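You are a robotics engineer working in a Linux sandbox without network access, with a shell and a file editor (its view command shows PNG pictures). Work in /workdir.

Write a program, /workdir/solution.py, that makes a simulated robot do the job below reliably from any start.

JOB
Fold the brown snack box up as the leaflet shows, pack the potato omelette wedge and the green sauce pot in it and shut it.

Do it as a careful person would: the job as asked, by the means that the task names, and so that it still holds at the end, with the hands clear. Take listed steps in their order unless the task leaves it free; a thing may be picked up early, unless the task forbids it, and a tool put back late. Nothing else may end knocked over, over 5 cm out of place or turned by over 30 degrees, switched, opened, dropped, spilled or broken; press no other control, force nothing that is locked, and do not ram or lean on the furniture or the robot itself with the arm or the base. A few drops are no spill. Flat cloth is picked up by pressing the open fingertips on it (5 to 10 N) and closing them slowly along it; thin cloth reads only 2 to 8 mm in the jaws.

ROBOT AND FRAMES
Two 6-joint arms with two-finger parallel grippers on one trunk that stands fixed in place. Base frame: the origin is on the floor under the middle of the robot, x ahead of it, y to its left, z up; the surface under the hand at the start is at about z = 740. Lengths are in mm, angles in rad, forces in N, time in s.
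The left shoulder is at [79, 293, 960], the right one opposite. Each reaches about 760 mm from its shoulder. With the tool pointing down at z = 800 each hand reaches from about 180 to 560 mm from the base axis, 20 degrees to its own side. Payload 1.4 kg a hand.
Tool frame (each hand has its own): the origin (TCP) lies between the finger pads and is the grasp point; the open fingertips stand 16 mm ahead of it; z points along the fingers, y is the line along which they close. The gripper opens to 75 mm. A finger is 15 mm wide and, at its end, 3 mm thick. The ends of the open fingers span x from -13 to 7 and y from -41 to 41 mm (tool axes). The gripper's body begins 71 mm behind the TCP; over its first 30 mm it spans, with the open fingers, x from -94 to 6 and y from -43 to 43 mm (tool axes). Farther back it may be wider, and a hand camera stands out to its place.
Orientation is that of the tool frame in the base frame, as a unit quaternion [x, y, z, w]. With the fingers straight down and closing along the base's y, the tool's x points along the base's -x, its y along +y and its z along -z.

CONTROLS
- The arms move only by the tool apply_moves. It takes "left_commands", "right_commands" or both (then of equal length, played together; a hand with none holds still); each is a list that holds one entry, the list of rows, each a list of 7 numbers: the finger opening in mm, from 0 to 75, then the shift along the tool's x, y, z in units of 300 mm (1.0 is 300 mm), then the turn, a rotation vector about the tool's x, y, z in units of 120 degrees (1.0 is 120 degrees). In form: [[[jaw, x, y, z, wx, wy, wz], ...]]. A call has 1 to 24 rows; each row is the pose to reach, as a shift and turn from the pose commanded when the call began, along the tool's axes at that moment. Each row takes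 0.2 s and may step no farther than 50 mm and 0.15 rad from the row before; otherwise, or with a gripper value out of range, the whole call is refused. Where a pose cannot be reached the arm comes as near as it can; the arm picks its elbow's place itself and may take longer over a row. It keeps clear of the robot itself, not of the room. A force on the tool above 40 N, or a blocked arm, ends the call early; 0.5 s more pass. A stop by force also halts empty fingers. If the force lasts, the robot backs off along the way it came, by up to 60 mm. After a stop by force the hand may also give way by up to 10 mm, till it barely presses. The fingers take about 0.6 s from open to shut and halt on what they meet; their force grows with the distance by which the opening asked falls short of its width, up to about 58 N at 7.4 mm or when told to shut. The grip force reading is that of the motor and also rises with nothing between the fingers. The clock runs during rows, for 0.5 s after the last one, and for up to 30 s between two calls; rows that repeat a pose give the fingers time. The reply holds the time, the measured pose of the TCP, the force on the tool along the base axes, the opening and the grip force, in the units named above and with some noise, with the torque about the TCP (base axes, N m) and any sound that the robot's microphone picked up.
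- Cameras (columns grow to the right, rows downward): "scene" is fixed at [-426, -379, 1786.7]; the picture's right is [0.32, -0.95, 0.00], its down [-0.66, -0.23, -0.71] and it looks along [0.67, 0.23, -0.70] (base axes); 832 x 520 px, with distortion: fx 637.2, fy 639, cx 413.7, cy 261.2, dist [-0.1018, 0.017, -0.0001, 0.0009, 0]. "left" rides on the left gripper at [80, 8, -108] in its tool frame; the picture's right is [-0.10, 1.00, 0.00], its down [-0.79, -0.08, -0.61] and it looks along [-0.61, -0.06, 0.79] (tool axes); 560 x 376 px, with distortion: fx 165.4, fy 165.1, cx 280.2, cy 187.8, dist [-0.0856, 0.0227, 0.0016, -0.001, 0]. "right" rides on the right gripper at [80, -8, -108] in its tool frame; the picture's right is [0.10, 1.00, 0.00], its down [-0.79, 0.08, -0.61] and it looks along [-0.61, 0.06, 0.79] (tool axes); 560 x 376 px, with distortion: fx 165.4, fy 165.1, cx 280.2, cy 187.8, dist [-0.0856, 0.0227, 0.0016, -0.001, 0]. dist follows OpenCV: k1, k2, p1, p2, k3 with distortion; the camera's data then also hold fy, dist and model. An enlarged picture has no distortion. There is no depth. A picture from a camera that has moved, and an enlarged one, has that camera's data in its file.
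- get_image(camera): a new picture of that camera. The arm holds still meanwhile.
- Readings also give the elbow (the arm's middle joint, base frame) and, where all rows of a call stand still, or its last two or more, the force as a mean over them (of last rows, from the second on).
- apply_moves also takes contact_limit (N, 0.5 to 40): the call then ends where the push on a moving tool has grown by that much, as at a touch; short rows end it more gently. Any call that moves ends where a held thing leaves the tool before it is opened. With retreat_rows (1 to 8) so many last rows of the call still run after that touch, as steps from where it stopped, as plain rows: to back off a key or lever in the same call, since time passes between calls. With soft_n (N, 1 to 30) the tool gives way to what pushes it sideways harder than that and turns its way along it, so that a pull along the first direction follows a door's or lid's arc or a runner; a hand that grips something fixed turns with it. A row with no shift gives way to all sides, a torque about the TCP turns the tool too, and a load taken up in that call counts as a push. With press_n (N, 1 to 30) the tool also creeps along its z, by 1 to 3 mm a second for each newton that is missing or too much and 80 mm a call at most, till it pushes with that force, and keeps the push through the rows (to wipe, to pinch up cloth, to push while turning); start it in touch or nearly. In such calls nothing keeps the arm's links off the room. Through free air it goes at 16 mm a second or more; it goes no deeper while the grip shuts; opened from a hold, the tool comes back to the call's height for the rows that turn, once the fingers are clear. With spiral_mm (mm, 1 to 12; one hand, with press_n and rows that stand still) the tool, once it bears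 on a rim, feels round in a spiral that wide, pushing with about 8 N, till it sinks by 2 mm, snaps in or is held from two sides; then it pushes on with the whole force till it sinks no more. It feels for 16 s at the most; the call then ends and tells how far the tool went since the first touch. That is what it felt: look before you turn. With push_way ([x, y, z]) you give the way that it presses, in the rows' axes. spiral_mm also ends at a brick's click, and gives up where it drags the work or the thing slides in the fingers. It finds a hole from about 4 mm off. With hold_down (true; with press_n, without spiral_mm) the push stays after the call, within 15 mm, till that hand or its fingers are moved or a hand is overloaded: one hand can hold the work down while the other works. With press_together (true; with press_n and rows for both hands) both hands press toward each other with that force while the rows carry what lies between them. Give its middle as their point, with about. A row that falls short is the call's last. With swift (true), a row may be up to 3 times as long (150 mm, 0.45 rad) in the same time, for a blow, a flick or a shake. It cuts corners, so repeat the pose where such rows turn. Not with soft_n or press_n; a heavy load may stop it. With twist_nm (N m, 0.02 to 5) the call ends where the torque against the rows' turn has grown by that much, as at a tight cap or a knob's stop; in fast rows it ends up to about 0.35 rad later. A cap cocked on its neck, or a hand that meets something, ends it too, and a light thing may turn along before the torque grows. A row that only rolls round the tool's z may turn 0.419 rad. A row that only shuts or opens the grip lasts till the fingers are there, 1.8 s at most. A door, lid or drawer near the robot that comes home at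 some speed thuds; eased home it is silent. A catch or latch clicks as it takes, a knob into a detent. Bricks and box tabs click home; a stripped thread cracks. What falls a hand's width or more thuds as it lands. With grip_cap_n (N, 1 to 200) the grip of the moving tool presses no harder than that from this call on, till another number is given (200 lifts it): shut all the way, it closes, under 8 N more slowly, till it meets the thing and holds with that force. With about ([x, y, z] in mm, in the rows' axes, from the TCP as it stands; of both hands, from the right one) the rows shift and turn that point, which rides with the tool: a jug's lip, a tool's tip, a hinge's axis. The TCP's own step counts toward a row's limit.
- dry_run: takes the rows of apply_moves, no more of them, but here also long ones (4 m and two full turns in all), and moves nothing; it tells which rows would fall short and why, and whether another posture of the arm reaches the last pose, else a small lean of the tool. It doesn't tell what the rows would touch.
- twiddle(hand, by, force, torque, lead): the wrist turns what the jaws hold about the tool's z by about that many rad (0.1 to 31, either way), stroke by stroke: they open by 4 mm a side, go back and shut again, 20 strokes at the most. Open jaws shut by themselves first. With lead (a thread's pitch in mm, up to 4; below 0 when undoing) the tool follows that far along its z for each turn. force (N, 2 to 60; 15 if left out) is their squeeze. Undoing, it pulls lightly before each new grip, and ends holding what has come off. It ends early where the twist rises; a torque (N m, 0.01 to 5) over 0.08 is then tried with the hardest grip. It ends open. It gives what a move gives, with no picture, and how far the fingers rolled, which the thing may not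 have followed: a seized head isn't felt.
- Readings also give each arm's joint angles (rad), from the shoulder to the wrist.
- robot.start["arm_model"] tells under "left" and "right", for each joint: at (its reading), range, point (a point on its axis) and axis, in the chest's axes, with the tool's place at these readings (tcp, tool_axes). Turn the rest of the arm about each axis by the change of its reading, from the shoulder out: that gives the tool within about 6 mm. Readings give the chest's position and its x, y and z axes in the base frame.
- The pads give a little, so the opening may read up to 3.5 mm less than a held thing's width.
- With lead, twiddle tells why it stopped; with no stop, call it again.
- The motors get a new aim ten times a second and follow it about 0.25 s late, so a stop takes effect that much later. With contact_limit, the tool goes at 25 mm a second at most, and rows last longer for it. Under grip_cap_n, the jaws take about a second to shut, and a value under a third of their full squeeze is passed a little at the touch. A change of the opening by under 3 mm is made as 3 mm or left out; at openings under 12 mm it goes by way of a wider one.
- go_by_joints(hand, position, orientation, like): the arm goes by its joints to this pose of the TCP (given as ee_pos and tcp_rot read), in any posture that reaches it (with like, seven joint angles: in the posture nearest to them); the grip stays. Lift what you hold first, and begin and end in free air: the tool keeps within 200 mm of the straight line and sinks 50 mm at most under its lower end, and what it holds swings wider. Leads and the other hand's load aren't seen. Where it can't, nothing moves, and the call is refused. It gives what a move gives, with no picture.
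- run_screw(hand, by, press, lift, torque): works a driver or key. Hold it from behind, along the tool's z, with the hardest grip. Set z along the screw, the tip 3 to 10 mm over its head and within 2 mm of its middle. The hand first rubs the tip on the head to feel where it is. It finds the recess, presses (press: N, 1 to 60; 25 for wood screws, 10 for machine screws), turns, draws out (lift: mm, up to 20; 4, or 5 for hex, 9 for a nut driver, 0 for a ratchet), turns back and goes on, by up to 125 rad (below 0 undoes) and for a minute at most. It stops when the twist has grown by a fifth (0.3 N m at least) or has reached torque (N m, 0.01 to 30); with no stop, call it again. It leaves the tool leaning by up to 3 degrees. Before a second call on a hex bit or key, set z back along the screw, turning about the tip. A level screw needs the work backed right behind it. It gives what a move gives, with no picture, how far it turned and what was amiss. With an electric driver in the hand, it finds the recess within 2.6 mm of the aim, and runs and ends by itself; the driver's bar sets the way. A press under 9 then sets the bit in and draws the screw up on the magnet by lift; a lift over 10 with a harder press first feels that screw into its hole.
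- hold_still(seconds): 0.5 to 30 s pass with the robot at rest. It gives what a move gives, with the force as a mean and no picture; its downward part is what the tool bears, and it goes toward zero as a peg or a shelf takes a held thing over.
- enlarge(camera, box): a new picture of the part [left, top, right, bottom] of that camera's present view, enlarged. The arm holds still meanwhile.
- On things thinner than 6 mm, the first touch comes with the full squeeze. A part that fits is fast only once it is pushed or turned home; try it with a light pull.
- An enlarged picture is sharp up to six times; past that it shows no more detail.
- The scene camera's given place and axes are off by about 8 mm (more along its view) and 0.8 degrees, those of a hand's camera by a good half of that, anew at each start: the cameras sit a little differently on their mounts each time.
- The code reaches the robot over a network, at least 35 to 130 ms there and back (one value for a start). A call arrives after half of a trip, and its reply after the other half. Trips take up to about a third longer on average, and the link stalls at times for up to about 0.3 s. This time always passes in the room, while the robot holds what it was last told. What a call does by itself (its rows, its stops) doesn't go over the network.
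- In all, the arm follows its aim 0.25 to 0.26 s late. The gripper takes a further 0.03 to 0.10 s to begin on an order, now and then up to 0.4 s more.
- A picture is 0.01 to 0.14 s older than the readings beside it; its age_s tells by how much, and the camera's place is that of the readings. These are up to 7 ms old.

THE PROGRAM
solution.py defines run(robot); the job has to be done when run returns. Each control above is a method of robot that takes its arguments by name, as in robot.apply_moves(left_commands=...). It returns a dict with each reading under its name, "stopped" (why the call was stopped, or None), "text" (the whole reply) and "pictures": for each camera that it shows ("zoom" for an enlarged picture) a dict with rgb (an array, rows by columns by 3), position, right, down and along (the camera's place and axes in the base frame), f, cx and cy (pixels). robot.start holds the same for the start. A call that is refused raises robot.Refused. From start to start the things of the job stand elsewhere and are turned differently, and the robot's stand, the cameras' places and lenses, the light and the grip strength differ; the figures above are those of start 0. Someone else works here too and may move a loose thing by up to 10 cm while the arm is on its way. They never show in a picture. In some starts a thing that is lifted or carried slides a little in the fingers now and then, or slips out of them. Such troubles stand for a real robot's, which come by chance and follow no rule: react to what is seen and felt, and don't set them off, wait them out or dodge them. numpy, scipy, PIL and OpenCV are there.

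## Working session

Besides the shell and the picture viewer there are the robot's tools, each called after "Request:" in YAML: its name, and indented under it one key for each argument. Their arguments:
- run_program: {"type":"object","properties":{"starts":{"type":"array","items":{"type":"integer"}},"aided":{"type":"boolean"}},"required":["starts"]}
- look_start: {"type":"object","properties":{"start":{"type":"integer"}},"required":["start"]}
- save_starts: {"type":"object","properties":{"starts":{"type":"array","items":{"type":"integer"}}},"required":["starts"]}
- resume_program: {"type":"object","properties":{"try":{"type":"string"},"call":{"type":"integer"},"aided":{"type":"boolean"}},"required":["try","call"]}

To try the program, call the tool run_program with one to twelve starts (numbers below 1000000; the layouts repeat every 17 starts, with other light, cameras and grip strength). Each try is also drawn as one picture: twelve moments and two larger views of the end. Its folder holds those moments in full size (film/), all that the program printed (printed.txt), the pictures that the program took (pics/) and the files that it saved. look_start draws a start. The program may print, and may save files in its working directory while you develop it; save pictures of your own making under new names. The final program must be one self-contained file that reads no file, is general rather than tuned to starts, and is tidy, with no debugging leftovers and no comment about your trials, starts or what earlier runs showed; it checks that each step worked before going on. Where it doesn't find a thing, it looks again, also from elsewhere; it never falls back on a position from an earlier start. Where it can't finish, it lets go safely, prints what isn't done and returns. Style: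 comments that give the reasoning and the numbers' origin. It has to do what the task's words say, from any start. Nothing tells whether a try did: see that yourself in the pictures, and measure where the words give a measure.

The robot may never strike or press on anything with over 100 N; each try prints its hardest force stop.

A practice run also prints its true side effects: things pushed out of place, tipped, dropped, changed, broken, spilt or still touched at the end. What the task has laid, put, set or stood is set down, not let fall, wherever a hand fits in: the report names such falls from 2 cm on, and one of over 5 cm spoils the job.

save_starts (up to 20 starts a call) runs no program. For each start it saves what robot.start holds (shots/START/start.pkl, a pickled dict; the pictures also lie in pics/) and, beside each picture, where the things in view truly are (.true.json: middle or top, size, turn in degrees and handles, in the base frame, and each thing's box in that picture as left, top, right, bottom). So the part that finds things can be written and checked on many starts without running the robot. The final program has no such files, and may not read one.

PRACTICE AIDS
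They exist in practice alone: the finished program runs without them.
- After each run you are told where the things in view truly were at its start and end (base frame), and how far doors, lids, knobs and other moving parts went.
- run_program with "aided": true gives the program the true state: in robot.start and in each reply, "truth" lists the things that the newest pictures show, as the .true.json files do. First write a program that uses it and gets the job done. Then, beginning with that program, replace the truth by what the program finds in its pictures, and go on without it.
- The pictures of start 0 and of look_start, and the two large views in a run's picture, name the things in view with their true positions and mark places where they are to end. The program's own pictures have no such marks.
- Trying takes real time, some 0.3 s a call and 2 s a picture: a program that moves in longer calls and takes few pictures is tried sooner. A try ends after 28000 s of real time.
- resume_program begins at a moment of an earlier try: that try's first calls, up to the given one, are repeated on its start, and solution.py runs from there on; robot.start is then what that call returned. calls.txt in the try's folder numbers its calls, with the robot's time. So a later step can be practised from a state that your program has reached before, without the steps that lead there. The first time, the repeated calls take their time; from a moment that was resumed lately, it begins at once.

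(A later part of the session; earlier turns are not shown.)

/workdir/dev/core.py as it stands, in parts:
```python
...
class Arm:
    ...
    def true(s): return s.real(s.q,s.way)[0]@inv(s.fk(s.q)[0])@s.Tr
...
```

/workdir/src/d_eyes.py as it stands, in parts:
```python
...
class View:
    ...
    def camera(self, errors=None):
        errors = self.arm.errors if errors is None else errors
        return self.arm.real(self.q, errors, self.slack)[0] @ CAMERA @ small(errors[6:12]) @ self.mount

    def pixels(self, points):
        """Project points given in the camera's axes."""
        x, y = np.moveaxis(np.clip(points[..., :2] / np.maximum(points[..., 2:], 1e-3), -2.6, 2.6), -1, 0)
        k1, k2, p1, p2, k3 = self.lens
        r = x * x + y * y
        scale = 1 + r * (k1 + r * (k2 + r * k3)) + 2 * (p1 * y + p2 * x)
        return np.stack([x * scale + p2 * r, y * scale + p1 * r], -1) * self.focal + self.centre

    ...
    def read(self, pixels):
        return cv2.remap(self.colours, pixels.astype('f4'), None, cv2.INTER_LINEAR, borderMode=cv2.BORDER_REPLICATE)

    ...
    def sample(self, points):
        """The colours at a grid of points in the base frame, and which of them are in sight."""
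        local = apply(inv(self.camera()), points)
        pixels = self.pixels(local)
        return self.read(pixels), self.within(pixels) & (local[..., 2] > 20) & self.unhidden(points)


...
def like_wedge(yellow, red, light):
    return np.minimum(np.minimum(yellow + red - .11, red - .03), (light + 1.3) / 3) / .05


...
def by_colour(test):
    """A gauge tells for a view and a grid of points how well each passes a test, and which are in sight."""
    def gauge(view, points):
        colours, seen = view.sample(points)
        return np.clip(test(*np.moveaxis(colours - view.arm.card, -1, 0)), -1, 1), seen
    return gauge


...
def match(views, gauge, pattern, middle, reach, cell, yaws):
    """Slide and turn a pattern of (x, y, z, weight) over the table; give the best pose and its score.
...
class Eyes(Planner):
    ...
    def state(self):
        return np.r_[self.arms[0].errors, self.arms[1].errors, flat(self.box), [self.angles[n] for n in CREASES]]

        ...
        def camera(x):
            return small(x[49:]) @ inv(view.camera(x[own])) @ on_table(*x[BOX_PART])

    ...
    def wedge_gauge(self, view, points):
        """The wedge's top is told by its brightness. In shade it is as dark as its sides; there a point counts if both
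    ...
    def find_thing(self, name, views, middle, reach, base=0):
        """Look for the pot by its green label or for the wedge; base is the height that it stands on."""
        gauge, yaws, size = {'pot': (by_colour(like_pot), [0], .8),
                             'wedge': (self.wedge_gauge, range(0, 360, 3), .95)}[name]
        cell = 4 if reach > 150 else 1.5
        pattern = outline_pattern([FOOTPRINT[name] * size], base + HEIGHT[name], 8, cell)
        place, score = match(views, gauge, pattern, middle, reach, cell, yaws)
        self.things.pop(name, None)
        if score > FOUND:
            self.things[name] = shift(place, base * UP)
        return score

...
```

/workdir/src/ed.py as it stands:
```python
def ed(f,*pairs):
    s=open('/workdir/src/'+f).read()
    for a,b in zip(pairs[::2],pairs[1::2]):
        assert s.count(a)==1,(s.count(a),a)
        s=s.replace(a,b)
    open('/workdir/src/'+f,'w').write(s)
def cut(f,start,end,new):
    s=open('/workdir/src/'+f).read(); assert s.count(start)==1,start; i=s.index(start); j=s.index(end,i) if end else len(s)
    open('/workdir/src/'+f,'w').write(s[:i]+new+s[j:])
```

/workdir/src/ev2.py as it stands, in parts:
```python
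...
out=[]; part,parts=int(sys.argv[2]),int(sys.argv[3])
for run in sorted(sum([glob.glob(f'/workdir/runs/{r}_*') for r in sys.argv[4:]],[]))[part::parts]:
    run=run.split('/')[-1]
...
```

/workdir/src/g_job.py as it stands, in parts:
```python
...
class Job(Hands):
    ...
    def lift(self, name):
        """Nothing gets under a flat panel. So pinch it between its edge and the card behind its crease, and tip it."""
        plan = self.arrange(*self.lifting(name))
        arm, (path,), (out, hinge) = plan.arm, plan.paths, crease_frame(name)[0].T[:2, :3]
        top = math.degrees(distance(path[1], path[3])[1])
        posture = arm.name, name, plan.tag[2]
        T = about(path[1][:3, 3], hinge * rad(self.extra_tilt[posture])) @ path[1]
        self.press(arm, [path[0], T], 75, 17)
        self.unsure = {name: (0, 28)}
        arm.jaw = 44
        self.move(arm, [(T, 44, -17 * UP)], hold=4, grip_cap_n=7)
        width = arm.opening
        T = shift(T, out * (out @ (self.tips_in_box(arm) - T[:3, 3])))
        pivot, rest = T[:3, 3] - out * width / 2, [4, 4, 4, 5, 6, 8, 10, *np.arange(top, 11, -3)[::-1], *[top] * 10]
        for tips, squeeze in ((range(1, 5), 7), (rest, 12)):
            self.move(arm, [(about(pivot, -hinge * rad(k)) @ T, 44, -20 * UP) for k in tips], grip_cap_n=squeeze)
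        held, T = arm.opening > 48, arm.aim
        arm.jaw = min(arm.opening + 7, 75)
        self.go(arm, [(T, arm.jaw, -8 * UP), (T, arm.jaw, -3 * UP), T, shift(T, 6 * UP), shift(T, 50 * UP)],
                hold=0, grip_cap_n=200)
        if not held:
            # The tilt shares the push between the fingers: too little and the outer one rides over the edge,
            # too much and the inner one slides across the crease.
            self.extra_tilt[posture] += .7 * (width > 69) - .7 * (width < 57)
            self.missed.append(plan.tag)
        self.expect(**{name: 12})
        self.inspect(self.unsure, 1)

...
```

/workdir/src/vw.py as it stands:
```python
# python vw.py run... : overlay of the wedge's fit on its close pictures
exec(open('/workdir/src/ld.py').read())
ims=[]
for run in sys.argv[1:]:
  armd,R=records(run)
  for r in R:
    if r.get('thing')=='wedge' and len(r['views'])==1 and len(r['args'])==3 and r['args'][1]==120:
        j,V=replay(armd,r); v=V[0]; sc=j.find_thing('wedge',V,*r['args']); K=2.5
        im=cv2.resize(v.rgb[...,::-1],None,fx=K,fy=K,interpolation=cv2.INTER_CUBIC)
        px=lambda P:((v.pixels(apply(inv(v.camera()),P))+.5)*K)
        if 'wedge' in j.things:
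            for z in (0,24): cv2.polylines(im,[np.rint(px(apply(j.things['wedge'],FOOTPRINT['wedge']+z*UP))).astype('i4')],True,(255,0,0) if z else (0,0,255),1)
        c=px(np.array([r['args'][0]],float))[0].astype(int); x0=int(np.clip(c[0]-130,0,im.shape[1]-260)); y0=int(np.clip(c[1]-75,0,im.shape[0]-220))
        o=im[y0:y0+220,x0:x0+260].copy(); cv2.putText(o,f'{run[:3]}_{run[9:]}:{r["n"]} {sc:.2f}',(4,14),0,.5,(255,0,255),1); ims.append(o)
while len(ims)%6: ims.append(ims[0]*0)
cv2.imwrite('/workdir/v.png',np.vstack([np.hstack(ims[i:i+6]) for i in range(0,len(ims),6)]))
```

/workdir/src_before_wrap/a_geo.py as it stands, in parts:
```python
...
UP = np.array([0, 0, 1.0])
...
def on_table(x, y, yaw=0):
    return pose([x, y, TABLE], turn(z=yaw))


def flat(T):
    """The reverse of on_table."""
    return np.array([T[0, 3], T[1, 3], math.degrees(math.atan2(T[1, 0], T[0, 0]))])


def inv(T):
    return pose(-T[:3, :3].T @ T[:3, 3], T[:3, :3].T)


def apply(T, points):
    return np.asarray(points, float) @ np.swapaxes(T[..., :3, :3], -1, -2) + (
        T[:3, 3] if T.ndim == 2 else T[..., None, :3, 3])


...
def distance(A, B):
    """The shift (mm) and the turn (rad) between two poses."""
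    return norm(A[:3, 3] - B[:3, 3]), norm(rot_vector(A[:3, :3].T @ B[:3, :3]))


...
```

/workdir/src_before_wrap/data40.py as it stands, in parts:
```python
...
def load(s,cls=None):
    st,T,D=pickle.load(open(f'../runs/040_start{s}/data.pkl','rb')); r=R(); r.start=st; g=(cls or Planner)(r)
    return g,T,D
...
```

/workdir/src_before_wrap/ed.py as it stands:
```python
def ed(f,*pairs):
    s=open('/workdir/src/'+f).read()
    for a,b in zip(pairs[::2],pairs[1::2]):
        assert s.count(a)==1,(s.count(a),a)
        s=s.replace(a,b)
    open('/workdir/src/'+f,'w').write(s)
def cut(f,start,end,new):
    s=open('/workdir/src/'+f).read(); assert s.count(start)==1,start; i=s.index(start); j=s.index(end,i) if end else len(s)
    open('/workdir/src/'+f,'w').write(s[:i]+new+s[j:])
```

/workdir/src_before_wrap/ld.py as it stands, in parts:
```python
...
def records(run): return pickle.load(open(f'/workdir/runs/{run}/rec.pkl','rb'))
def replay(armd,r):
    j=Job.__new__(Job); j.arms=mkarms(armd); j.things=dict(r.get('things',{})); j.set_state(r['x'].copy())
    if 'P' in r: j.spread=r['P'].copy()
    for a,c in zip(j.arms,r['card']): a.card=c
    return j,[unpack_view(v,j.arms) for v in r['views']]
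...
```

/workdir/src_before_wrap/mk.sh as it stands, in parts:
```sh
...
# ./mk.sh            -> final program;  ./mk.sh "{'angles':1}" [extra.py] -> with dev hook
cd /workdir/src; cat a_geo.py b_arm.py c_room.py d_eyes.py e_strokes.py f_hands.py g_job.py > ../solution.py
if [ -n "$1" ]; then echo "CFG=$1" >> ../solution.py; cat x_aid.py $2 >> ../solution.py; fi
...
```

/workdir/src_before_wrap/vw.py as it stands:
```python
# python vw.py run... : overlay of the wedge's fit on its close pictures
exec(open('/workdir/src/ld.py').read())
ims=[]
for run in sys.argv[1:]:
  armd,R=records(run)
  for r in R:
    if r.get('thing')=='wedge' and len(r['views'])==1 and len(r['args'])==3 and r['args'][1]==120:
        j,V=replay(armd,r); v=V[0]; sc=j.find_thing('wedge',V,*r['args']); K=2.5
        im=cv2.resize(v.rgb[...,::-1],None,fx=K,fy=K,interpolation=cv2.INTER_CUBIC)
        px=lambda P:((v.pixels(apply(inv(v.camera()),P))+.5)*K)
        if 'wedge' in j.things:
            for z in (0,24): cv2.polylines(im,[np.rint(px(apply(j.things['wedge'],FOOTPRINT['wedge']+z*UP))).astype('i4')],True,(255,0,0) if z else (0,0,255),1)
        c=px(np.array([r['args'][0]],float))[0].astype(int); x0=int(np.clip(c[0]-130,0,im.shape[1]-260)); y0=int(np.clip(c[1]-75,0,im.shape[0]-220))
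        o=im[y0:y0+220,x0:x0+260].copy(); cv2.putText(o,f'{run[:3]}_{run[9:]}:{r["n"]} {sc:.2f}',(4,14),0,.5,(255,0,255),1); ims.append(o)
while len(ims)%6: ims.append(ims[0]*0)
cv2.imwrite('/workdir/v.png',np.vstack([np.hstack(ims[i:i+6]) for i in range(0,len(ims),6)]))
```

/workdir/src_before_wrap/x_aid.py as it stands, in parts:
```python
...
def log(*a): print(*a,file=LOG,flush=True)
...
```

```bash
cd /workdir/src; python vw.py 082_start123; sed -n '/def wedge_gauge/,/def find_thing/p' d_eyes.py; sed -n '/^def like_floor/,/^def box_pattern/p' d_eyes.py
```

```text
    def wedge_gauge(self, view, points):
        """The wedge's top is told by its brightness. In shade it is as dark as its sides; there a point counts if both
        ends of the upright through it have the wedge's colour, unless the box is behind, whose shaded card has it too.
        """
        lit, seen = by_colour(like_lit_wedge)(view, points)
        shaded = np.min([by_colour(like_wedge)(view, points - z * UP)[0] for z in (0, HEIGHT['wedge'] - 3)], 0)
        eye, local = (inv(self.box) @ view.camera())[:3, 3], apply(inv(self.box), points).reshape(-1, 3)
        hits = panel_hits(panel_frames(self.angles), eye, local).min(0).reshape(lit.shape)
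        return np.where(np.isinf(hits), np.maximum(lit, shaded), lit), seen & (hits > 1)

    def find_thing(self, name, views, middle, reach, base=0):
def like_floor(yellow, red, light):
    return (red - yellow - .18) / .04


def like_pot(yellow, red, light):
    return np.minimum(yellow - .05, -.2 - red) / .08


def like_wedge(yellow, red, light):
    return np.minimum(np.minimum(yellow + red - .11, red - .03), (light + 1.3) / 3) / .05


def like_lit_wedge(yellow, red, light):
    return np.minimum(like_wedge(yellow, red, light), (light + .55) / .15)


def by_colour(test):
    """A gauge tells for a view and a grid of points how well each passes a test, and which are in sight."""
    def gauge(view, points):
        colours, seen = view.sample(points)
        return np.clip(test(*np.moveaxis(colours - view.arm.card, -1, 0)), -1, 1), seen
    return gauge


def agreement(views, gauge, points):
    """The gauge's verdict on a grid of points, as a mean over the views that see them; 0 where none does."""
    verdicts, seen = np.swapaxes([gauge(view, points) for view in views], 0, 1)
    return ((verdicts * seen).sum(0) / np.maximum(seen.sum(0), 1)).astype('f4')


def table_grid(middle, reach, cell):
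    ticks = np.arange(-reach, reach + cell / 2, cell)
    return np.stack(np.meshgrid(middle[0] + ticks, middle[1] + ticks, [TABLE], indexing='ij'), -1)[:, :, 0]


def match(views, gauge, pattern, middle, reach, cell, yaws):
    """Slide and turn a pattern of (x, y, z, weight) over the table; give the best pose and its score.

    The score is 1 where all of the pattern is seen and agrees.
    """
    rim = math.ceil(norm(pattern[:, :2]).max() / cell)
    grid = table_grid(middle, cell * (reach // cell + rim), cell)
    levels = {z: agreement(views, gauge, grid + z * UP) for z in np.unique(pattern[:, 2])}
    best = None, -1
    for yaw in yaws:
        score = 0
        for z, level in levels.items():
            own, kernel = pattern[pattern[:, 2] == z], np.zeros((2 * rim + 1,) * 2, 'f4')
            np.add.at(kernel, tuple(np.rint(own[:, :3] @ turn(z=yaw)[:2].T / cell).astype(int).T + rim), own[:, 3])
            score = score + cv2.matchTemplate(level, kernel, cv2.TM_CCORR) / abs(pattern[:, 3]).sum()
        score = cv2.GaussianBlur(score, (3, 3), .7)
        if score.max() > best[1]:
            peak = np.add(np.unravel_index(score.argmax(), score.shape), rim)
            best = on_table(*grid[tuple(peak)][:2], yaw), score.max()
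    return best


def outline_pattern(polygons, z, band, cell):
    """A pattern that asks for the colour inside the polygons and against it in a band around them."""
    half = math.ceil((max(abs(p[:, :2]).max() for p in polygons) + band) / cell) + 1
    inside = np.zeros((2 * half + 1,) * 2, 'u1')
    for polygon in polygons:
        cv2.fillPoly(inside, [np.rint((polygon[:, 1::-1] / cell + half) * 16).astype(int)], 1, shift=4)
    outside = (cv2.distanceTransform(1 - inside, cv2.DIST_L2, 5) * cell <= band) & (inside == 0)
    cells = np.argwhere(inside | outside)
    return np.c_[(cells - half) * cell, np.full(len(cells), z), 2.0 * inside[tuple(cells.T)] - 1]


def box_pattern(angles):
```

View /workdir/v.png

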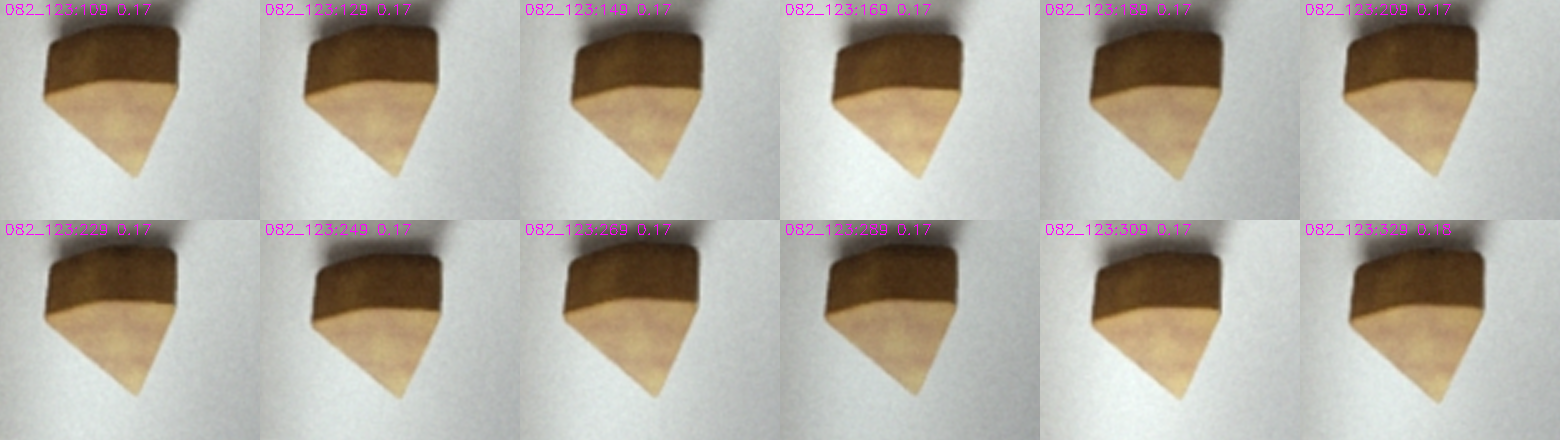

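```bash
cd /workdir/src; cat > t6.py <<'E'
from ld import *
import os
if os.environ.get('PATCH'): exec(open(os.environ['PATCH']).read())
# all single-view looks for the wedge: score, error against truth, colour of the top
rows=[]
for run in sorted(sum([glob.glob(f'/workdir/runs/{r}_*') for r in sys.argv[1:]],[])):
    run=run.split('/')[-1]
    try: armd,R=records(run)
    except Exception: continue
    k=0
    for r in R:
        if r.get('thing')=='wedge' and len(r['views'])==1 and r['T'] and r['args'][1]<=120:
            k+=1
            if k>5: break
            j,V=replay(armd,r); sc=j.find_thing('wedge',V,*r['args']); t=r['T'][0]
            P=j.things.get('wedge'); old=r['r']
            c=None
            P0=P if P is not None else on_table(*r['args'][0][:2],t['yaw'])
            col,seen=V[0].sample(apply(P0,np.array([[[x,y,24.] for x in(-15,-5,5,15)] for y in(-5,0,5)]))); c=np.median((col-V[0].arm.card).reshape(-1,3),0)
            rows.append((run,r['n'],old,sc,None if P is None else flat(P),t['yaw'],c,r['args'][1]))
pickle.dump(rows,open(os.environ.get('OUT','/tmp/w0.pkl'),'wb'))
print(len(rows),'score pct',np.percentile([r[3] for r in rows],[0,5,10,25,50]).round(2))
for r in rows:
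    dy=None if r[4] is None else (r[4][2]-r[5]+180)%360-180
    if r[3]<.55 or abs(dy)>7: print(r[0][:3],r[0][9:],r[1],'%.2f>%.2f'%(r[2],r[3]),dy and round(dy),r[6],r[7])
print('colour pct',np.percentile([r[6] for r in rows],[0,10,50,90],axis=0))
E
export OMP_NUM_THREADS=1; python t6.py 082 081 073 067 080
cat > lf.py <<'E'
import re,glob,sys,collections
F=collections.defaultdict(list); L=collections.defaultdict(list)
for f in sorted(sum([glob.glob(f'/workdir/runs/{r}_*/log.txt') for r in sys.argv[1:]],[])):
    S=[]
    for l in open(f,errors='ignore'):
        m=re.match(r'== \d+ t\d+ (\S+) ?(\S*) \|(.*)\| true(.*)',l)
        if m: S.append((m[1],m[2],{k:int(v) for k,v in re.findall(r'(\S+)=(-?\d+)',m[3])},{k:int(v) for k,v in re.findall(r'(\S+)=(-?\d+)',m[4])}))
    for a,b in zip(S,S[1:]):
        n=a[1]
        if a[0]=='fold' and a[3].get(n,0)<60: F[n[:4],a[3].get(n,0)].append(b[3].get(n,0)>60)
        if a[0]=='lift': L[n[:4]].append((a[3].get(n,0),b[3].get(n,0)))
for k in sorted(F): print(k,f'{sum(F[k])}/{len(F[k])}',end='; ')
for k,v in L.items(): print('\n',k,' '.join(f'{a}>{b}' for a,b in v))
E
python lf.py 082 081 073 067 063
```

```text
160 score pct [0.17 0.25 0.52 0.71 0.79]
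067 72 112 0.25>0.25 None [-0.04  0.07 -0.05] 120
067 81 364 0.30>0.30 None [-0.01  0.08  0.05] 120
073 94 445 0.42>0.42 1 [-0.    0.1  -0.12] 120
073 96 409 0.43>0.43 4 [-0.01  0.12 -0.26] 120
073 98 106 0.51>0.51 -109 [ 0.12  0.21 -0.59] 120
080 102 66 0.17>0.17 None [-0.12 -0.06 -0.09] 120
080 102 133 0.22>0.22 None [ 0.1   0.22 -0.85] 120
080 38 65 0.25>0.25 None [-0.05  0.08 -0.18] 120
080 38 102 0.52>0.52 2 [ 0.    0.11 -0.24] 120
080 38 141 0.46>0.46 0.0 [-0.01  0.11 -0.22] 120
080 38 180 0.47>0.47 0.0 [ 0.    0.1  -0.13] 120
082 123 109 0.17>0.17 None [-0.03  0.07  0.  ] 120
082 123 129 0.17>0.17 None [-0.03  0.07  0.01] 120
082 123 149 0.17>0.17 None [-0.02  0.06  0.  ] 120
082 123 169 0.17>0.17 None [-0.02  0.06  0.08] 120
082 123 189 0.17>0.17 None [-0.02  0.07 -0.04] 120
082 133 353 0.50>0.50 -3 [ 0.12  0.24 -0.63] 120
colour pct [[-0.12 -0.06 -0.85]
 [ 0.04  0.11 -0.49]
 [ 0.16  0.18 -0.26]
 [ 0.24  0.22 -0.08]]
('flap', 6) 1/2; ('flap', 7) 2/4; ('flap', 8) 6/7; ('flap', 10) 5/6; ('flap', 11) 6/6; ('flap', 12) 4/4; ('flap', 13) 1/1; ('flap', 14) 1/1; ('flap', 15) 1/1; ('flap', 16) 2/2; ('flap', 17) 1/1; ('flap', 18) 4/4; ('flap', 19) 1/1; ('flap', 20) 4/4; ('wall', 7) 5/5; ('wall', 8) 8/9; ('wall', 9) 11/11; ('wall', 10) 7/7; ('wall', 11) 3/3; ('wall', 12) 5/5; ('wall', 13) 1/1; ('wall', 14) 13/14; ('wall', 15) 2/2; ('wall', 16) 6/6; ('wall', 17) 8/14; ('wall', 18) 5/5; ('wall', 19) 3/3; ('wall', 21) 1/1; ('wall', 23) 1/1; ('wall', 24) 1/1; ('wall', 52) 0/1; ('wall', 53) 0/1; ('wall', 54) 0/1; ('wall', 55) 0/2; ('wall', 56) 0/1; 
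 wall 0>0 0>0 0>0 0>19 0>0 0>14 0>6 6>10 0>6 6>18 0>9 0>12 0>14 0>8 0>9 0>14 0>8 0>0 0>7 0>9 0>5 5>21 0>14 0>4 4>9 9>12 0>7 0>6 6>9 0>0 0>14 0>1 1>7 0>8 0>12 0>4 4>4 4>14 0>6 6>18 0>6 6>17 0>2 2>11 0>11 0>8 0>4 4>19 0>4 4>14 0>3 3>16 0>6 6>10 0>0 0>6 6>24 0>0 0>9 0>14 0>10 0>8 0>3 3>15 0>6 6>16 0>2 2>16 0>0 0>6 6>18 0>0 0>8 0>9 0>14 0>8 0>6 6>18 0>14 0>4 4>8 8>23 0>2 2>17 0>12 0>14 0>0 0>4 4>7 0>7 0>10 0>13 0>0 0>0 0>18 0>0 0>12 0>2 2>14 0>1 1>6 6>17 0>5 5>16 0>4 4>19 0>5 5>17 0>6 6>17 0>0 0>0 0>1 1>1 1>1 1>7 7>10 0>0 0>9 0>8 0>10 0>9 0>9 0>14 0>4 4>17 0>10 0>9 0>8 0>2 2>14 0>6 6>16 0>6 6>17 0>9 0>6 6>11 0>6 6>17 0>5 5>16 0>3 3>15

 inne 0>0 0>14 0>17 0>14 0>2 2>17 0>0 0>16 0>14 0>18 0>14 0>0 0>15 0>16 0>14 0>14 0>18 0>15 0>14 0>15 0>15 0>16 0>16 0>16 0>17 0>16 0>14 0>0 0>16 0>3 3>18 0>16 0>19 0>0 0>16 0>0 0>15 0>16 0>14 0>16 0>17 0>15 0>0 0>0 0>0 0>0 0>0 0>0 0>0 0>0 0>0 0>0 0>0 0>0 0>14 0>17 0>0 0>16 0>15 0>14 0>0 0>14

 flap 0>6 0>10 0>12 0>11 0>7 0>11 0>9 9>20 0>10 0>6 6>18 0>7 7>18 0>0 0>0 0>1 1>8 0>11 0>8 0>0 0>1 1>14 0>6 6>8 0>6 6>18 0>10 0>13 0>0 0>11 0>7 8>20 0>0 0>10 0>6 6>19 0>10 0>5 5>16 0>12 0>8 0>8 0>5 5>20 0>0 0>5 5>6 6>7 0>3 3>16 0>7 8>20 0>1 1>1 1>2 2>3 3>3 3>3 3>2 2>8 0>11 0>12 0>12 0>15 0>11 0>0 0>5 5>18 0>2 2>8
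```

```bash
cd /workdir/src; python - <<'E'
from ed import *
ed('d_eyes.py','''def like_wedge(yellow, red, light):
    return np.minimum(np.minimum(yellow + red - .11, red - .03), (light + 1.3) / 3) / .05


def like_lit_wedge(yellow, red, light):
    return np.minimum(like_wedge(yellow, red, light), (light + .55) / .15)
''','''def like_wedge(yellow, red, light):
    # Yellow and red add up to -0.18 on the table, to 0.3 on the wedge, and to 0.03 where glare makes it pale.
    return np.minimum(np.minimum(yellow + red + .05, red - .025), (light + 1.3) / 3) / .05


def like_lit_wedge(yellow, red, light):
    return np.minimum(np.minimum(yellow + red - .11, red - .03), (light + .55) / 3) / .05
''')
E
cat > t7.py <<'E'
from ld import *
import os
# the wedge in the overview of each run's first state
rows=[]
for run in sorted(sum([glob.glob(f'/workdir/runs/{r}_*') for r in sys.argv[1:]],[])):
    run=run.split('/')[-1]; n=sorted(int(p.split('state')[-1][:-4]) for p in glob.glob(f'/workdir/runs/{run}/state*.pkl'))[1]
    j=state(run,n); old=j.things.get('wedge'); sc=j.find_thing('wedge',j.overview,(520,100),340); P=j.things.get('wedge')
    j2=[j.find_thing('wedge',j.overview,(520,y),200) for y in(-380,)]
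    print(run[9:],'%.2f'%sc,None if P is None or old is None else '%.0f/%.0f'%(distance(P,old)[0],math.degrees(distance(P,old)[1])),'%.2f'%j2[0],end=' | ')
E
export OMP_NUM_THREADS=1; (python t7.py 082 081 073 > /tmp/t7.txt &); OUT=/tmp/w1.pkl python t6.py 082 081 073 067 080; python - <<'E'
import pickle,numpy as np
A,B=[pickle.load(open(f'/tmp/w{k}.pkl','rb')) for k in(0,1)]
d=np.array([[np.hypot(*(a[4]-b[4])[:2]),abs((a[4][2]-b[4][2]+180)%360-180),b[3]-a[3]] for a,b in zip(A,B) if a[4] is not None and b[4] is not None])
print(np.percentile(d,[0,10,50,90,100],axis=0).round(2))
E
sleep 30; cat /tmp/t7.txt
```

```text
160 score pct [0.17 0.6  0.62 0.7  0.73]
080 102 66 0.17>0.17 None [-0.12 -0.06 -0.09] 120
080 102 133 0.22>0.47 3 [-0.04  0.03  0.03] 120
080 87 64 0.58>0.52 0.0 [ 0.1   0.23 -0.6 ] 120
082 120 538 0.57>0.52 140 [ 0.07  0.18 -0.47] 120
082 133 353 0.50>0.55 -6 [ 0.11  0.24 -0.67] 120
colour pct [[-0.12 -0.06 -0.67]
 [ 0.03  0.11 -0.48]
 [ 0.16  0.18 -0.28]
 [ 0.24  0.22 -0.08]]
[[ 0.000e+00  0.000e+00 -2.100e-01]
 [ 0.000e+00  0.000e+00 -1.200e-01]
 [ 1.500e+00  0.000e+00 -5.000e-02]
 [ 4.810e+00  3.000e+00  1.000e-02]
 [ 2.423e+01  1.380e+02  4.300e-01]]
85 0.55 4/3 0.38 | 86 0.60 6/0 0.41 | 87 0.59 4/0 0.11 | 88 0.55 0/0 0.38 | 90 0.58 0/0 0.32 | 91 0.40 4/0 0.36 | 94 0.62 0/0 0.31 | 96 0.56 4/3 0.35 | 97 0.64 0/0 0.39 | 98 0.59 4/3 0.21 | 119 0.59 0/3 0.39 | 124 0.54 0/0 0.33 | 125 0.52 0/0 0.34 | 129 0.54 4/0 0.32 | 136 0.38 4/9 0.35 | 142 0.51 4/0 0.34 | 153 0.56 4/3 0.38 | 159 0.48 4/0 0.34 | 120 0.59 4/0 0.37 | 121 0.61 4/0 0.11 | 122 0.57 0/3 0.37 | 123 0.57 6/0 0.35 | 126 0.65 0/0 0.25 | 128 0.61 0/3 0.35 | 131 0.62 0/3 0.41 | 133 0.62 0/0 0.36 | 135 0.57 0/0 0.33 | 176 0.49 4/0 0.35 | 
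```

```bash
cd /workdir; grep -a -E 'lift [lr]|plan|^== .*lift|press [lr]' runs/082_start120/log.txt | sed -e 's/\. / /g; s/\.\]/]/g; s/  */ /g' | awk '/^==/{print ""; printf "%s %s %s", $2,$4,$5; n=0; next} /plan/{printf " %s %s", $2, $0~/z\[/?substr($0,index($0,"z[")):""; next} /lift [lr]/{n++; if(n<=3){i=index($0,"jaw"); printf " |%s", substr($0,i+4,9); if(n==1){j=index($0,"err"); printf "%s", substr($0,j+3,i-j-4)}}}' | cut -c1-200 | head -24; sed -n '/^def pinches/,/^def [a-z_]*(.*):$/p' src/e_strokes.py | head -40
```

```text
63 lift wall+ right z[-0 0 -1]x[ 0 -1 -0] |68.0/6.8  [ 1 -3 -4] |67.8/6.8  |43 | wall
90 lift wall+ right z[-0 0 -1]x[ 0 -1 -0] |70.0/8.4  [ 1 -3 -4] |69.7/7.7  |45 | wall
100 lift wall+ right z[-0 0 -1]x[ 0 -1 -0] |65.8/8.4  [ 2 -2 -4] |65.8/8.1  |43 | wall
110 lift wall+ right z[-0 0 -1]x[ 0 -1 -0] |65.5/5.9  [ 3 -2 -4] |65.5/5.6  |43 | wall
120 lift wall+ right z[-0 0 -1]x[ 0 -1 -0] |66.9/6.0  [ 2 -3 -4] |66.9/5.1  |44 | wall
129 lift wall+ right z[-0 0 -1]x[ 0 -1 -0] |66.6/5.2  [ 2 -3 -4] |66.6/4.8  |59.1/8.2 
138 lift wall+ right z[-0 0 -1]x[ 0 -1 -0] |61.9/6.1  [ 4 -4 -4] |61.9/6.4  |57.1/13.2 right z[-0.4 0.2 -0.9]x[-0.8 -0.5 0.2] z[ 0 0 -1]x[-0 -1 0]
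165 lift inner left z[ 0 -0 -1]x[-1 0 -0] |70.6/6.3  [-2 1 -3] |70.6/6.0  |58.5/15.9
210 lift wall- right z[ 0 0 -1]x[-0 -1 -0] |64.1/4.9  [-4 -2 -4] |64.1/4.8  |43 | wall
230 lift wall- right z[ 0 0 -1]x[-0 -1 -0] |67.2/5.0  [-4 -2 -4] |66.9/5.1  |44 | wall left z[ 0.1 -0.2 -1 ]x[-0 -1 0.2] z[ 0 0 -1]x[-0.5 -0.9 0 ] left z[ 0.6 -0.4 -0.7]x[-0.5 -0.9 0 ] z[-0 0.6 -0.8]x
351 lift flap right z[ 0 0 -1]x[-1 -0 -0] |67.2/4.7  [-2 -3 -4] |67.2/4.1  |45 | flap
362 lift flap right z[ 0 0 -1]x[-1 -0 -0] |67.5/7.1  [-3 -3 -4] |67.5/6.2  |46 | flap
374 lift flap right z[ 0 0 -1]x[-1 -0 -0] |67.8/8.0  [-2 -2 -4] |67.5/7.6  |44 | [406
386 lift flap right z[ 0 0 -1]x[-1 -0 -0] |68.3/9.0  [-3 -3 -4] |68.0/7.5  |44 | flap
398 lift flap right z[ 0 0 -1]x[-1 -0 -0] |66.9/6.8  [-3 -3 -4] |66.9/5.6  |42 | flap
418 lift flap right z[ 0 0 -1]x[-1 -0 -0] |67.5/6.7  [-3 -3 -4] |67.5/6.9  |43 | flap
428 lift flap right z[ 0 0 -1]x[-1 -0 -0] |65.8/7.9  [-2 -3 -4] |65.8/7.4  |44 | flap
438 lift flap right z[ 0 0 -1]x[-1 -0 -0] |66.1/8.1  [-3 -4 -4] |65.8/7.0  |44 | flap right z[ 0 0.2 -1 ]x[-1 0 0] z[-0.1 -0.2 -1 ]x[-0.2 -0.9 0.3] left z[ 0 0 -1]x[-1 0 0] z[ 0 -0.2 -1 ]x[-1 0 0] z[ 
def pinches(name, angles, missed):
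    """One open finger beside the panel's edge and one behind its crease; then the hand tips up about the latter.

    It begins tilted by 2.3 degrees, which shares the push between the fingers.
    Where it has missed twice, it goes elsewhere.
    """
    crease, width = crease_frame(name)
    # The inner wall's bend is shared by two creases, so it needs more of it to stay up.
    tops = (46, 42) if name == 'inner' and angles['ear+'] < 45 else (46, 42, 37, 31, 25)
    # Its tabs stand out by 2 mm from 27 to 62 off the middle, and the fingertip must not straddle a tab's corner.
    spots = ((0, 0), (-44, 2), (44, 2)) if name == 'inner' else ((0, 0), (-25, 0), (25, 0))
    paths, costs, tags = [], [], []
    for (y, tab), roll, top in itertools.product(spots, (90, -90), tops):
        T = pose([width + tab + 3.5 - 37.5, y, CARD / 2], turn(y=2.3) @ pointing(roll))
        paths.append([shift(T, 75 * UP), T] + [about([width - 66, y, 0], [0, -rad(k), 0]) @ T for k in (top / 2, top)])
        costs.append(abs(y) / 25 + (46 - top) / 3 + 12 * (missed.count((name, y, roll)) // 2)
                     + 4 * (sum(tag[::2] == (name, roll) for tag in missed) // 2))
        tags.append((name, y, roll))
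    return Strokes(np.swapaxes(crease @ np.array(paths), 0, 1), 75, [angles] * 4, (name,), costs, tags)


def fold_pose(name, angles, along, R):
```

```bash
cd /workdir/src; python - <<'E'
from ed import *
ed('d_eyes.py','''def like_wedge(yellow, red, light):
    # Yellow and red add up to -0.18 on the table, to 0.3 on the wedge, and to 0.03 where glare makes it pale.
    return np.minimum(np.minimum(yellow + red + .05, red - .025), (light + 1.3) / 3) / .05


def like_lit_wedge(yellow, red, light):
    return np.minimum(np.minimum(yellow + red - .11, red - .03), (light + .55) / 3) / .05
''','''def like_wedge(yellow, red, light, least=.11):
    return np.minimum(np.minimum(yellow + red - least, red - .03), (light + 1.3) / 3) / .05


def like_pale_wedge(yellow, red, light):
    """Yellow and red add up to -0.18 on the table and to 0.3 on the wedge, but to only 0.03 on its top in glare."""
    return like_wedge(yellow, red, light, -.05)


def like_lit_wedge(yellow, red, light):
    return np.minimum(like_wedge(yellow, red, light), (light + .55) / .15)
''','def wedge_gauge(self, view, points):','def wedge_gauge(self, test, view, points):',
'by_colour(like_wedge)(view, points - z','by_colour(test)(view, points - z',
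'''        gauge, yaws, size = {'pot': (by_colour(like_pot), [0], .8),
                             'wedge': (self.wedge_gauge, range(0, 360, 3), .95)}[name]
''','''        gauge, yaws, size = {'pot': (by_colour(like_pot), [0], .8),
                             'wedge': (functools.partial(self.wedge_gauge, like_wedge), range(0, 360, 3), .95)}[name]
''',
'''        self.things.pop(name, None)
''','''        if name == 'wedge' and score < .5 and reach < 150:  # farther afield the leaflet's drawings would pass too
            pale = match(views, functools.partial(self.wedge_gauge, like_pale_wedge), pattern, middle, reach, cell, yaws)
            place, score = pale if pale[1] > score else (place, score)
        self.things.pop(name, None)
''')
E
grep -n "^import\|^from" a_geo.py; cat > lf2.py <<'E'
import re,glob,sys,collections,numpy as np
rows=[]
for f in sorted(sum([glob.glob(f'/workdir/runs/{r}_*/log.txt') for r in sys.argv[1:]],[])):
    for blk in open(f,errors='ignore').read().split('== ')[1:]:
        m=re.match(r'\d+ t\d+ lift (\S+) \|.*\| true(.*)',blk)
        if not m: continue
        n=m[1]; a0=dict(re.findall(r'(\S+)=(-?\d+)',m[2])).get(n,0)
        L=re.findall(r'lift ([lr]) \[(.*?)\] err \[(.*?)\] jaw ([\d.]+)/?([\d.]*)',blk)
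        if len(L)<3: continue
        A=re.findall(re.escape(n)+r'=(-?\d+)',blk.split('\n',1)[1]); a1=int(A[-1]) if A else int(a0)
        rows.append((f.split('/')[-2],n[:4],int(a0),a1,L[0][0],float(L[0][3]),float(L[0][4] or 0),float(L[2][3])))
for kind in('wall','flap'):
  for lo,hi in((0,57),(57,60),(60,62),(62,64),(64,65.5),(65.5,67),(67,69),(69,80)):
    v=[r for r in rows if r[1]==kind and lo<=r[5]<hi and r[2]<4]
    if v: print(kind,lo,hi,len(v),'ok %.2f'%np.mean([r[3]>=8 for r in v]),'mean %.1f'%np.mean([r[3] for r in v]),end=' | ')
  print()
for lo,hi in((0,5),(5,6),(6,7),(7,8),(8,20)):
    v=[r for r in rows if r[1]!='inne' and lo<=r[6]<hi and r[2]<4]
    if v: print('sq',lo,hi,len(v),'ok %.2f'%np.mean([r[3]>=8 for r in v]),end=' | ')
E
python lf2.py 082 081 073 067 063 062; grep -ah ' pot [0-9]' ../runs/08[12]_*/log.txt ../runs/073_*/log.txt | awk '{print $3}' | sort -n | awk '{a[NR]=$1} END{print NR; for(i=1;i<=16;i++) printf "%s ",a[i]; print a[int(NR/2)]}'
```

```text
8:import collections
9:import contextlib
10:import copy
11:import itertools
12:import math
13:import re
15:import cv2
16:import numpy as np
wall 0 57 3 ok 0.67 mean 10.7 | wall 60 62 8 ok 1.00 mean 13.2 | wall 62 64 10 ok 0.90 mean 12.6 | wall 64 65.5 29 ok 0.28 mean 6.2 | wall 65.5 67 19 ok 0.26 mean 5.0 | wall 67 69 31 ok 0.55 mean 6.6 | wall 69 80 33 ok 0.30 mean 5.6 | 
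flap 60 62 1 ok 1.00 mean 10.0 | flap 62 64 3 ok 0.67 mean 7.7 | flap 64 65.5 10 ok 0.30 mean 5.4 | flap 65.5 67 13 ok 0.69 mean 7.6 | flap 67 69 29 ok 0.38 mean 6.4 | flap 69 80 10 ok 0.70 mean 9.4 | 
sq 0 5 99 ok 0.51 | sq 5 6 38 ok 0.45 | sq 6 7 16 ok 0.56 | sq 7 8 21 ok 0.43 | sq 8 20 25 ok 0.28 | 198
0.09 0.09 0.20 0.21 0.22 0.32 0.32 0.33 0.33 0.33 0.33 0.33 0.33 0.33 0.33 0.34 0.73
```

```bash
cd /workdir/src; python - <<'E'
from ed import *
ed('a_geo.py','import copy\n','import copy\nimport functools\n')
ed('g_job.py','.7 * (width > 69) - .7 * (width < 57)','.5 * (width > 64) - .7 * (width < 57)')
E
cd ..; grep -a ' pot 0\.[0-4]' runs/08[12]_*/log.txt runs/073_*/log.txt runs/067_*/log.txt runs/063_*/log.txt | grep -v start123 | sed -e 's/runs.//; s/.log.txt: *//; s/array//; s/  */ /g' | cut -c1-100; cd src; cat > t8.py <<'E'
from ld import *
j=state('082_start123',127); P=j.things['pot']; ims=[]
for v in j.overview:
    c=v.pixels(apply(inv(v.camera()),P[:3,3][None]+25*UP))[0].astype(int); im=cv2.copyMakeBorder(v.rgb[...,::-1],40,40,40,40,0)
    x,y=np.clip(c,0,[559,375]); ims.append(cv2.resize(im[y:y+80,x:x+80],(240,240),interpolation=cv2.INTER_CUBIC))
    col,seen=v.sample(apply(P,np.array([[[x,y,25.] for x in(-15,0,15)] for y in(-15,0,15)]))); print(np.median((col-v.arm.card).reshape(-1,3),0),seen.mean(),round(j.find_thing('pot',[v],P[:3,3],60),2))
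cv2.imwrite('/workdir/v.png',np.hstack(ims))
E
python t8.py
```

```text
081_start11920 pot 0.40 [536. 132. 0.] (([537., 131., 754.]), 98)
081_start11962 pot 0.40 [536. 128. 0.] (([537., 131., 754.]), 98)
081_start12420 pot 0.43 [636. 188. 0.] (([635., 186., 752.]), 120)
081_start12462 pot 0.42 [636. 188. 0.] (([635., 186., 752.]), 120)
081_start12520 pot 0.49 [680. -56. 0.] (([688., -61., 752.]), -23)
081_start125346 pot 0.48 [681.5 -60. 0. ] (([688., -61., 752.]), -23)
081_start13620 pot 0.41 [532. 132. 0.] (([537., 131., 754.]), 98)
081_start13660 pot 0.40 [532. 132. 0.] (([537., 131., 754.]), 98)
081_start14220 pot 0.49 [680. -60. 0.] (([688., -61., 752.]), -23)
081_start142432 pot 0.22 None (([688., -61., 752.]), -23)
081_start15320 pot 0.43 [532. 132. 0.] (([537., 131., 754.]), 98)
081_start15362 pot 0.42 [532. 128. 0.] (([537., 131., 754.]), 98)
082_start135374 pot 0.37 [639. 98.5 0. ] (([644., 100., 752.]), -161)
082_start176366 pot 0.38 [681.5 -58.5 0. ] (([688., -61., 752.]), -23)
073_start8520 pot 0.41 [532. 132. 0.] (([537., 131., 754.]), 98)
073_start8562 pot 0.42 [532. 128. 0.] (([537., 131., 754.]), 98)
073_start87485 pot 0.21 None (([ 462., -107., 754.]), 160)
073_start87489 pot 0.09 None (([ 462., -107., 754.]), 160)
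073_start90303 pot 0.39 [636. 188. 0.] (([635., 186., 752.]), 120)
073_start91350 pot 0.09 None (([688., -61., 752.]), -23)
073_start98363 pot 0.20 None (([706., 96., 752.]), 118)
067_start6820 pot 0.41 [532. 128. 0.] (([537., 131., 754.]), 98)
067_start6862 pot 0.42 [532. 128. 0.] (([537., 131., 754.]), 98)
067_start68353 pot 0.46 [578.5 232.6 0. ] (([584., 236., 752.]), -38)
063_start5120 pot 0.39 [532. 132. 0.] (([537., 131., 754.]), 98)
063_start5162 pot 0.38 [532. 128. 0.] (([537., 131., 754.]), 98)
063_start56319 pot 0.42 [637.5 188. 0. ] (([635., 186., 752.]), 120)
[ 0.38 -0.31  0.03] 1.0 0.73
[ 0.4  -0.33  0.09] 1.0 0.8
[ 0.36 -0.31  0.13] 1.0 0.79
[-0.01 -0.14  0.27] 1.0 0.08
[-0.01 -0.15  0.19] 1.0 0.07
[-0.08 -0.11  0.26] 1.0 -0.11
```

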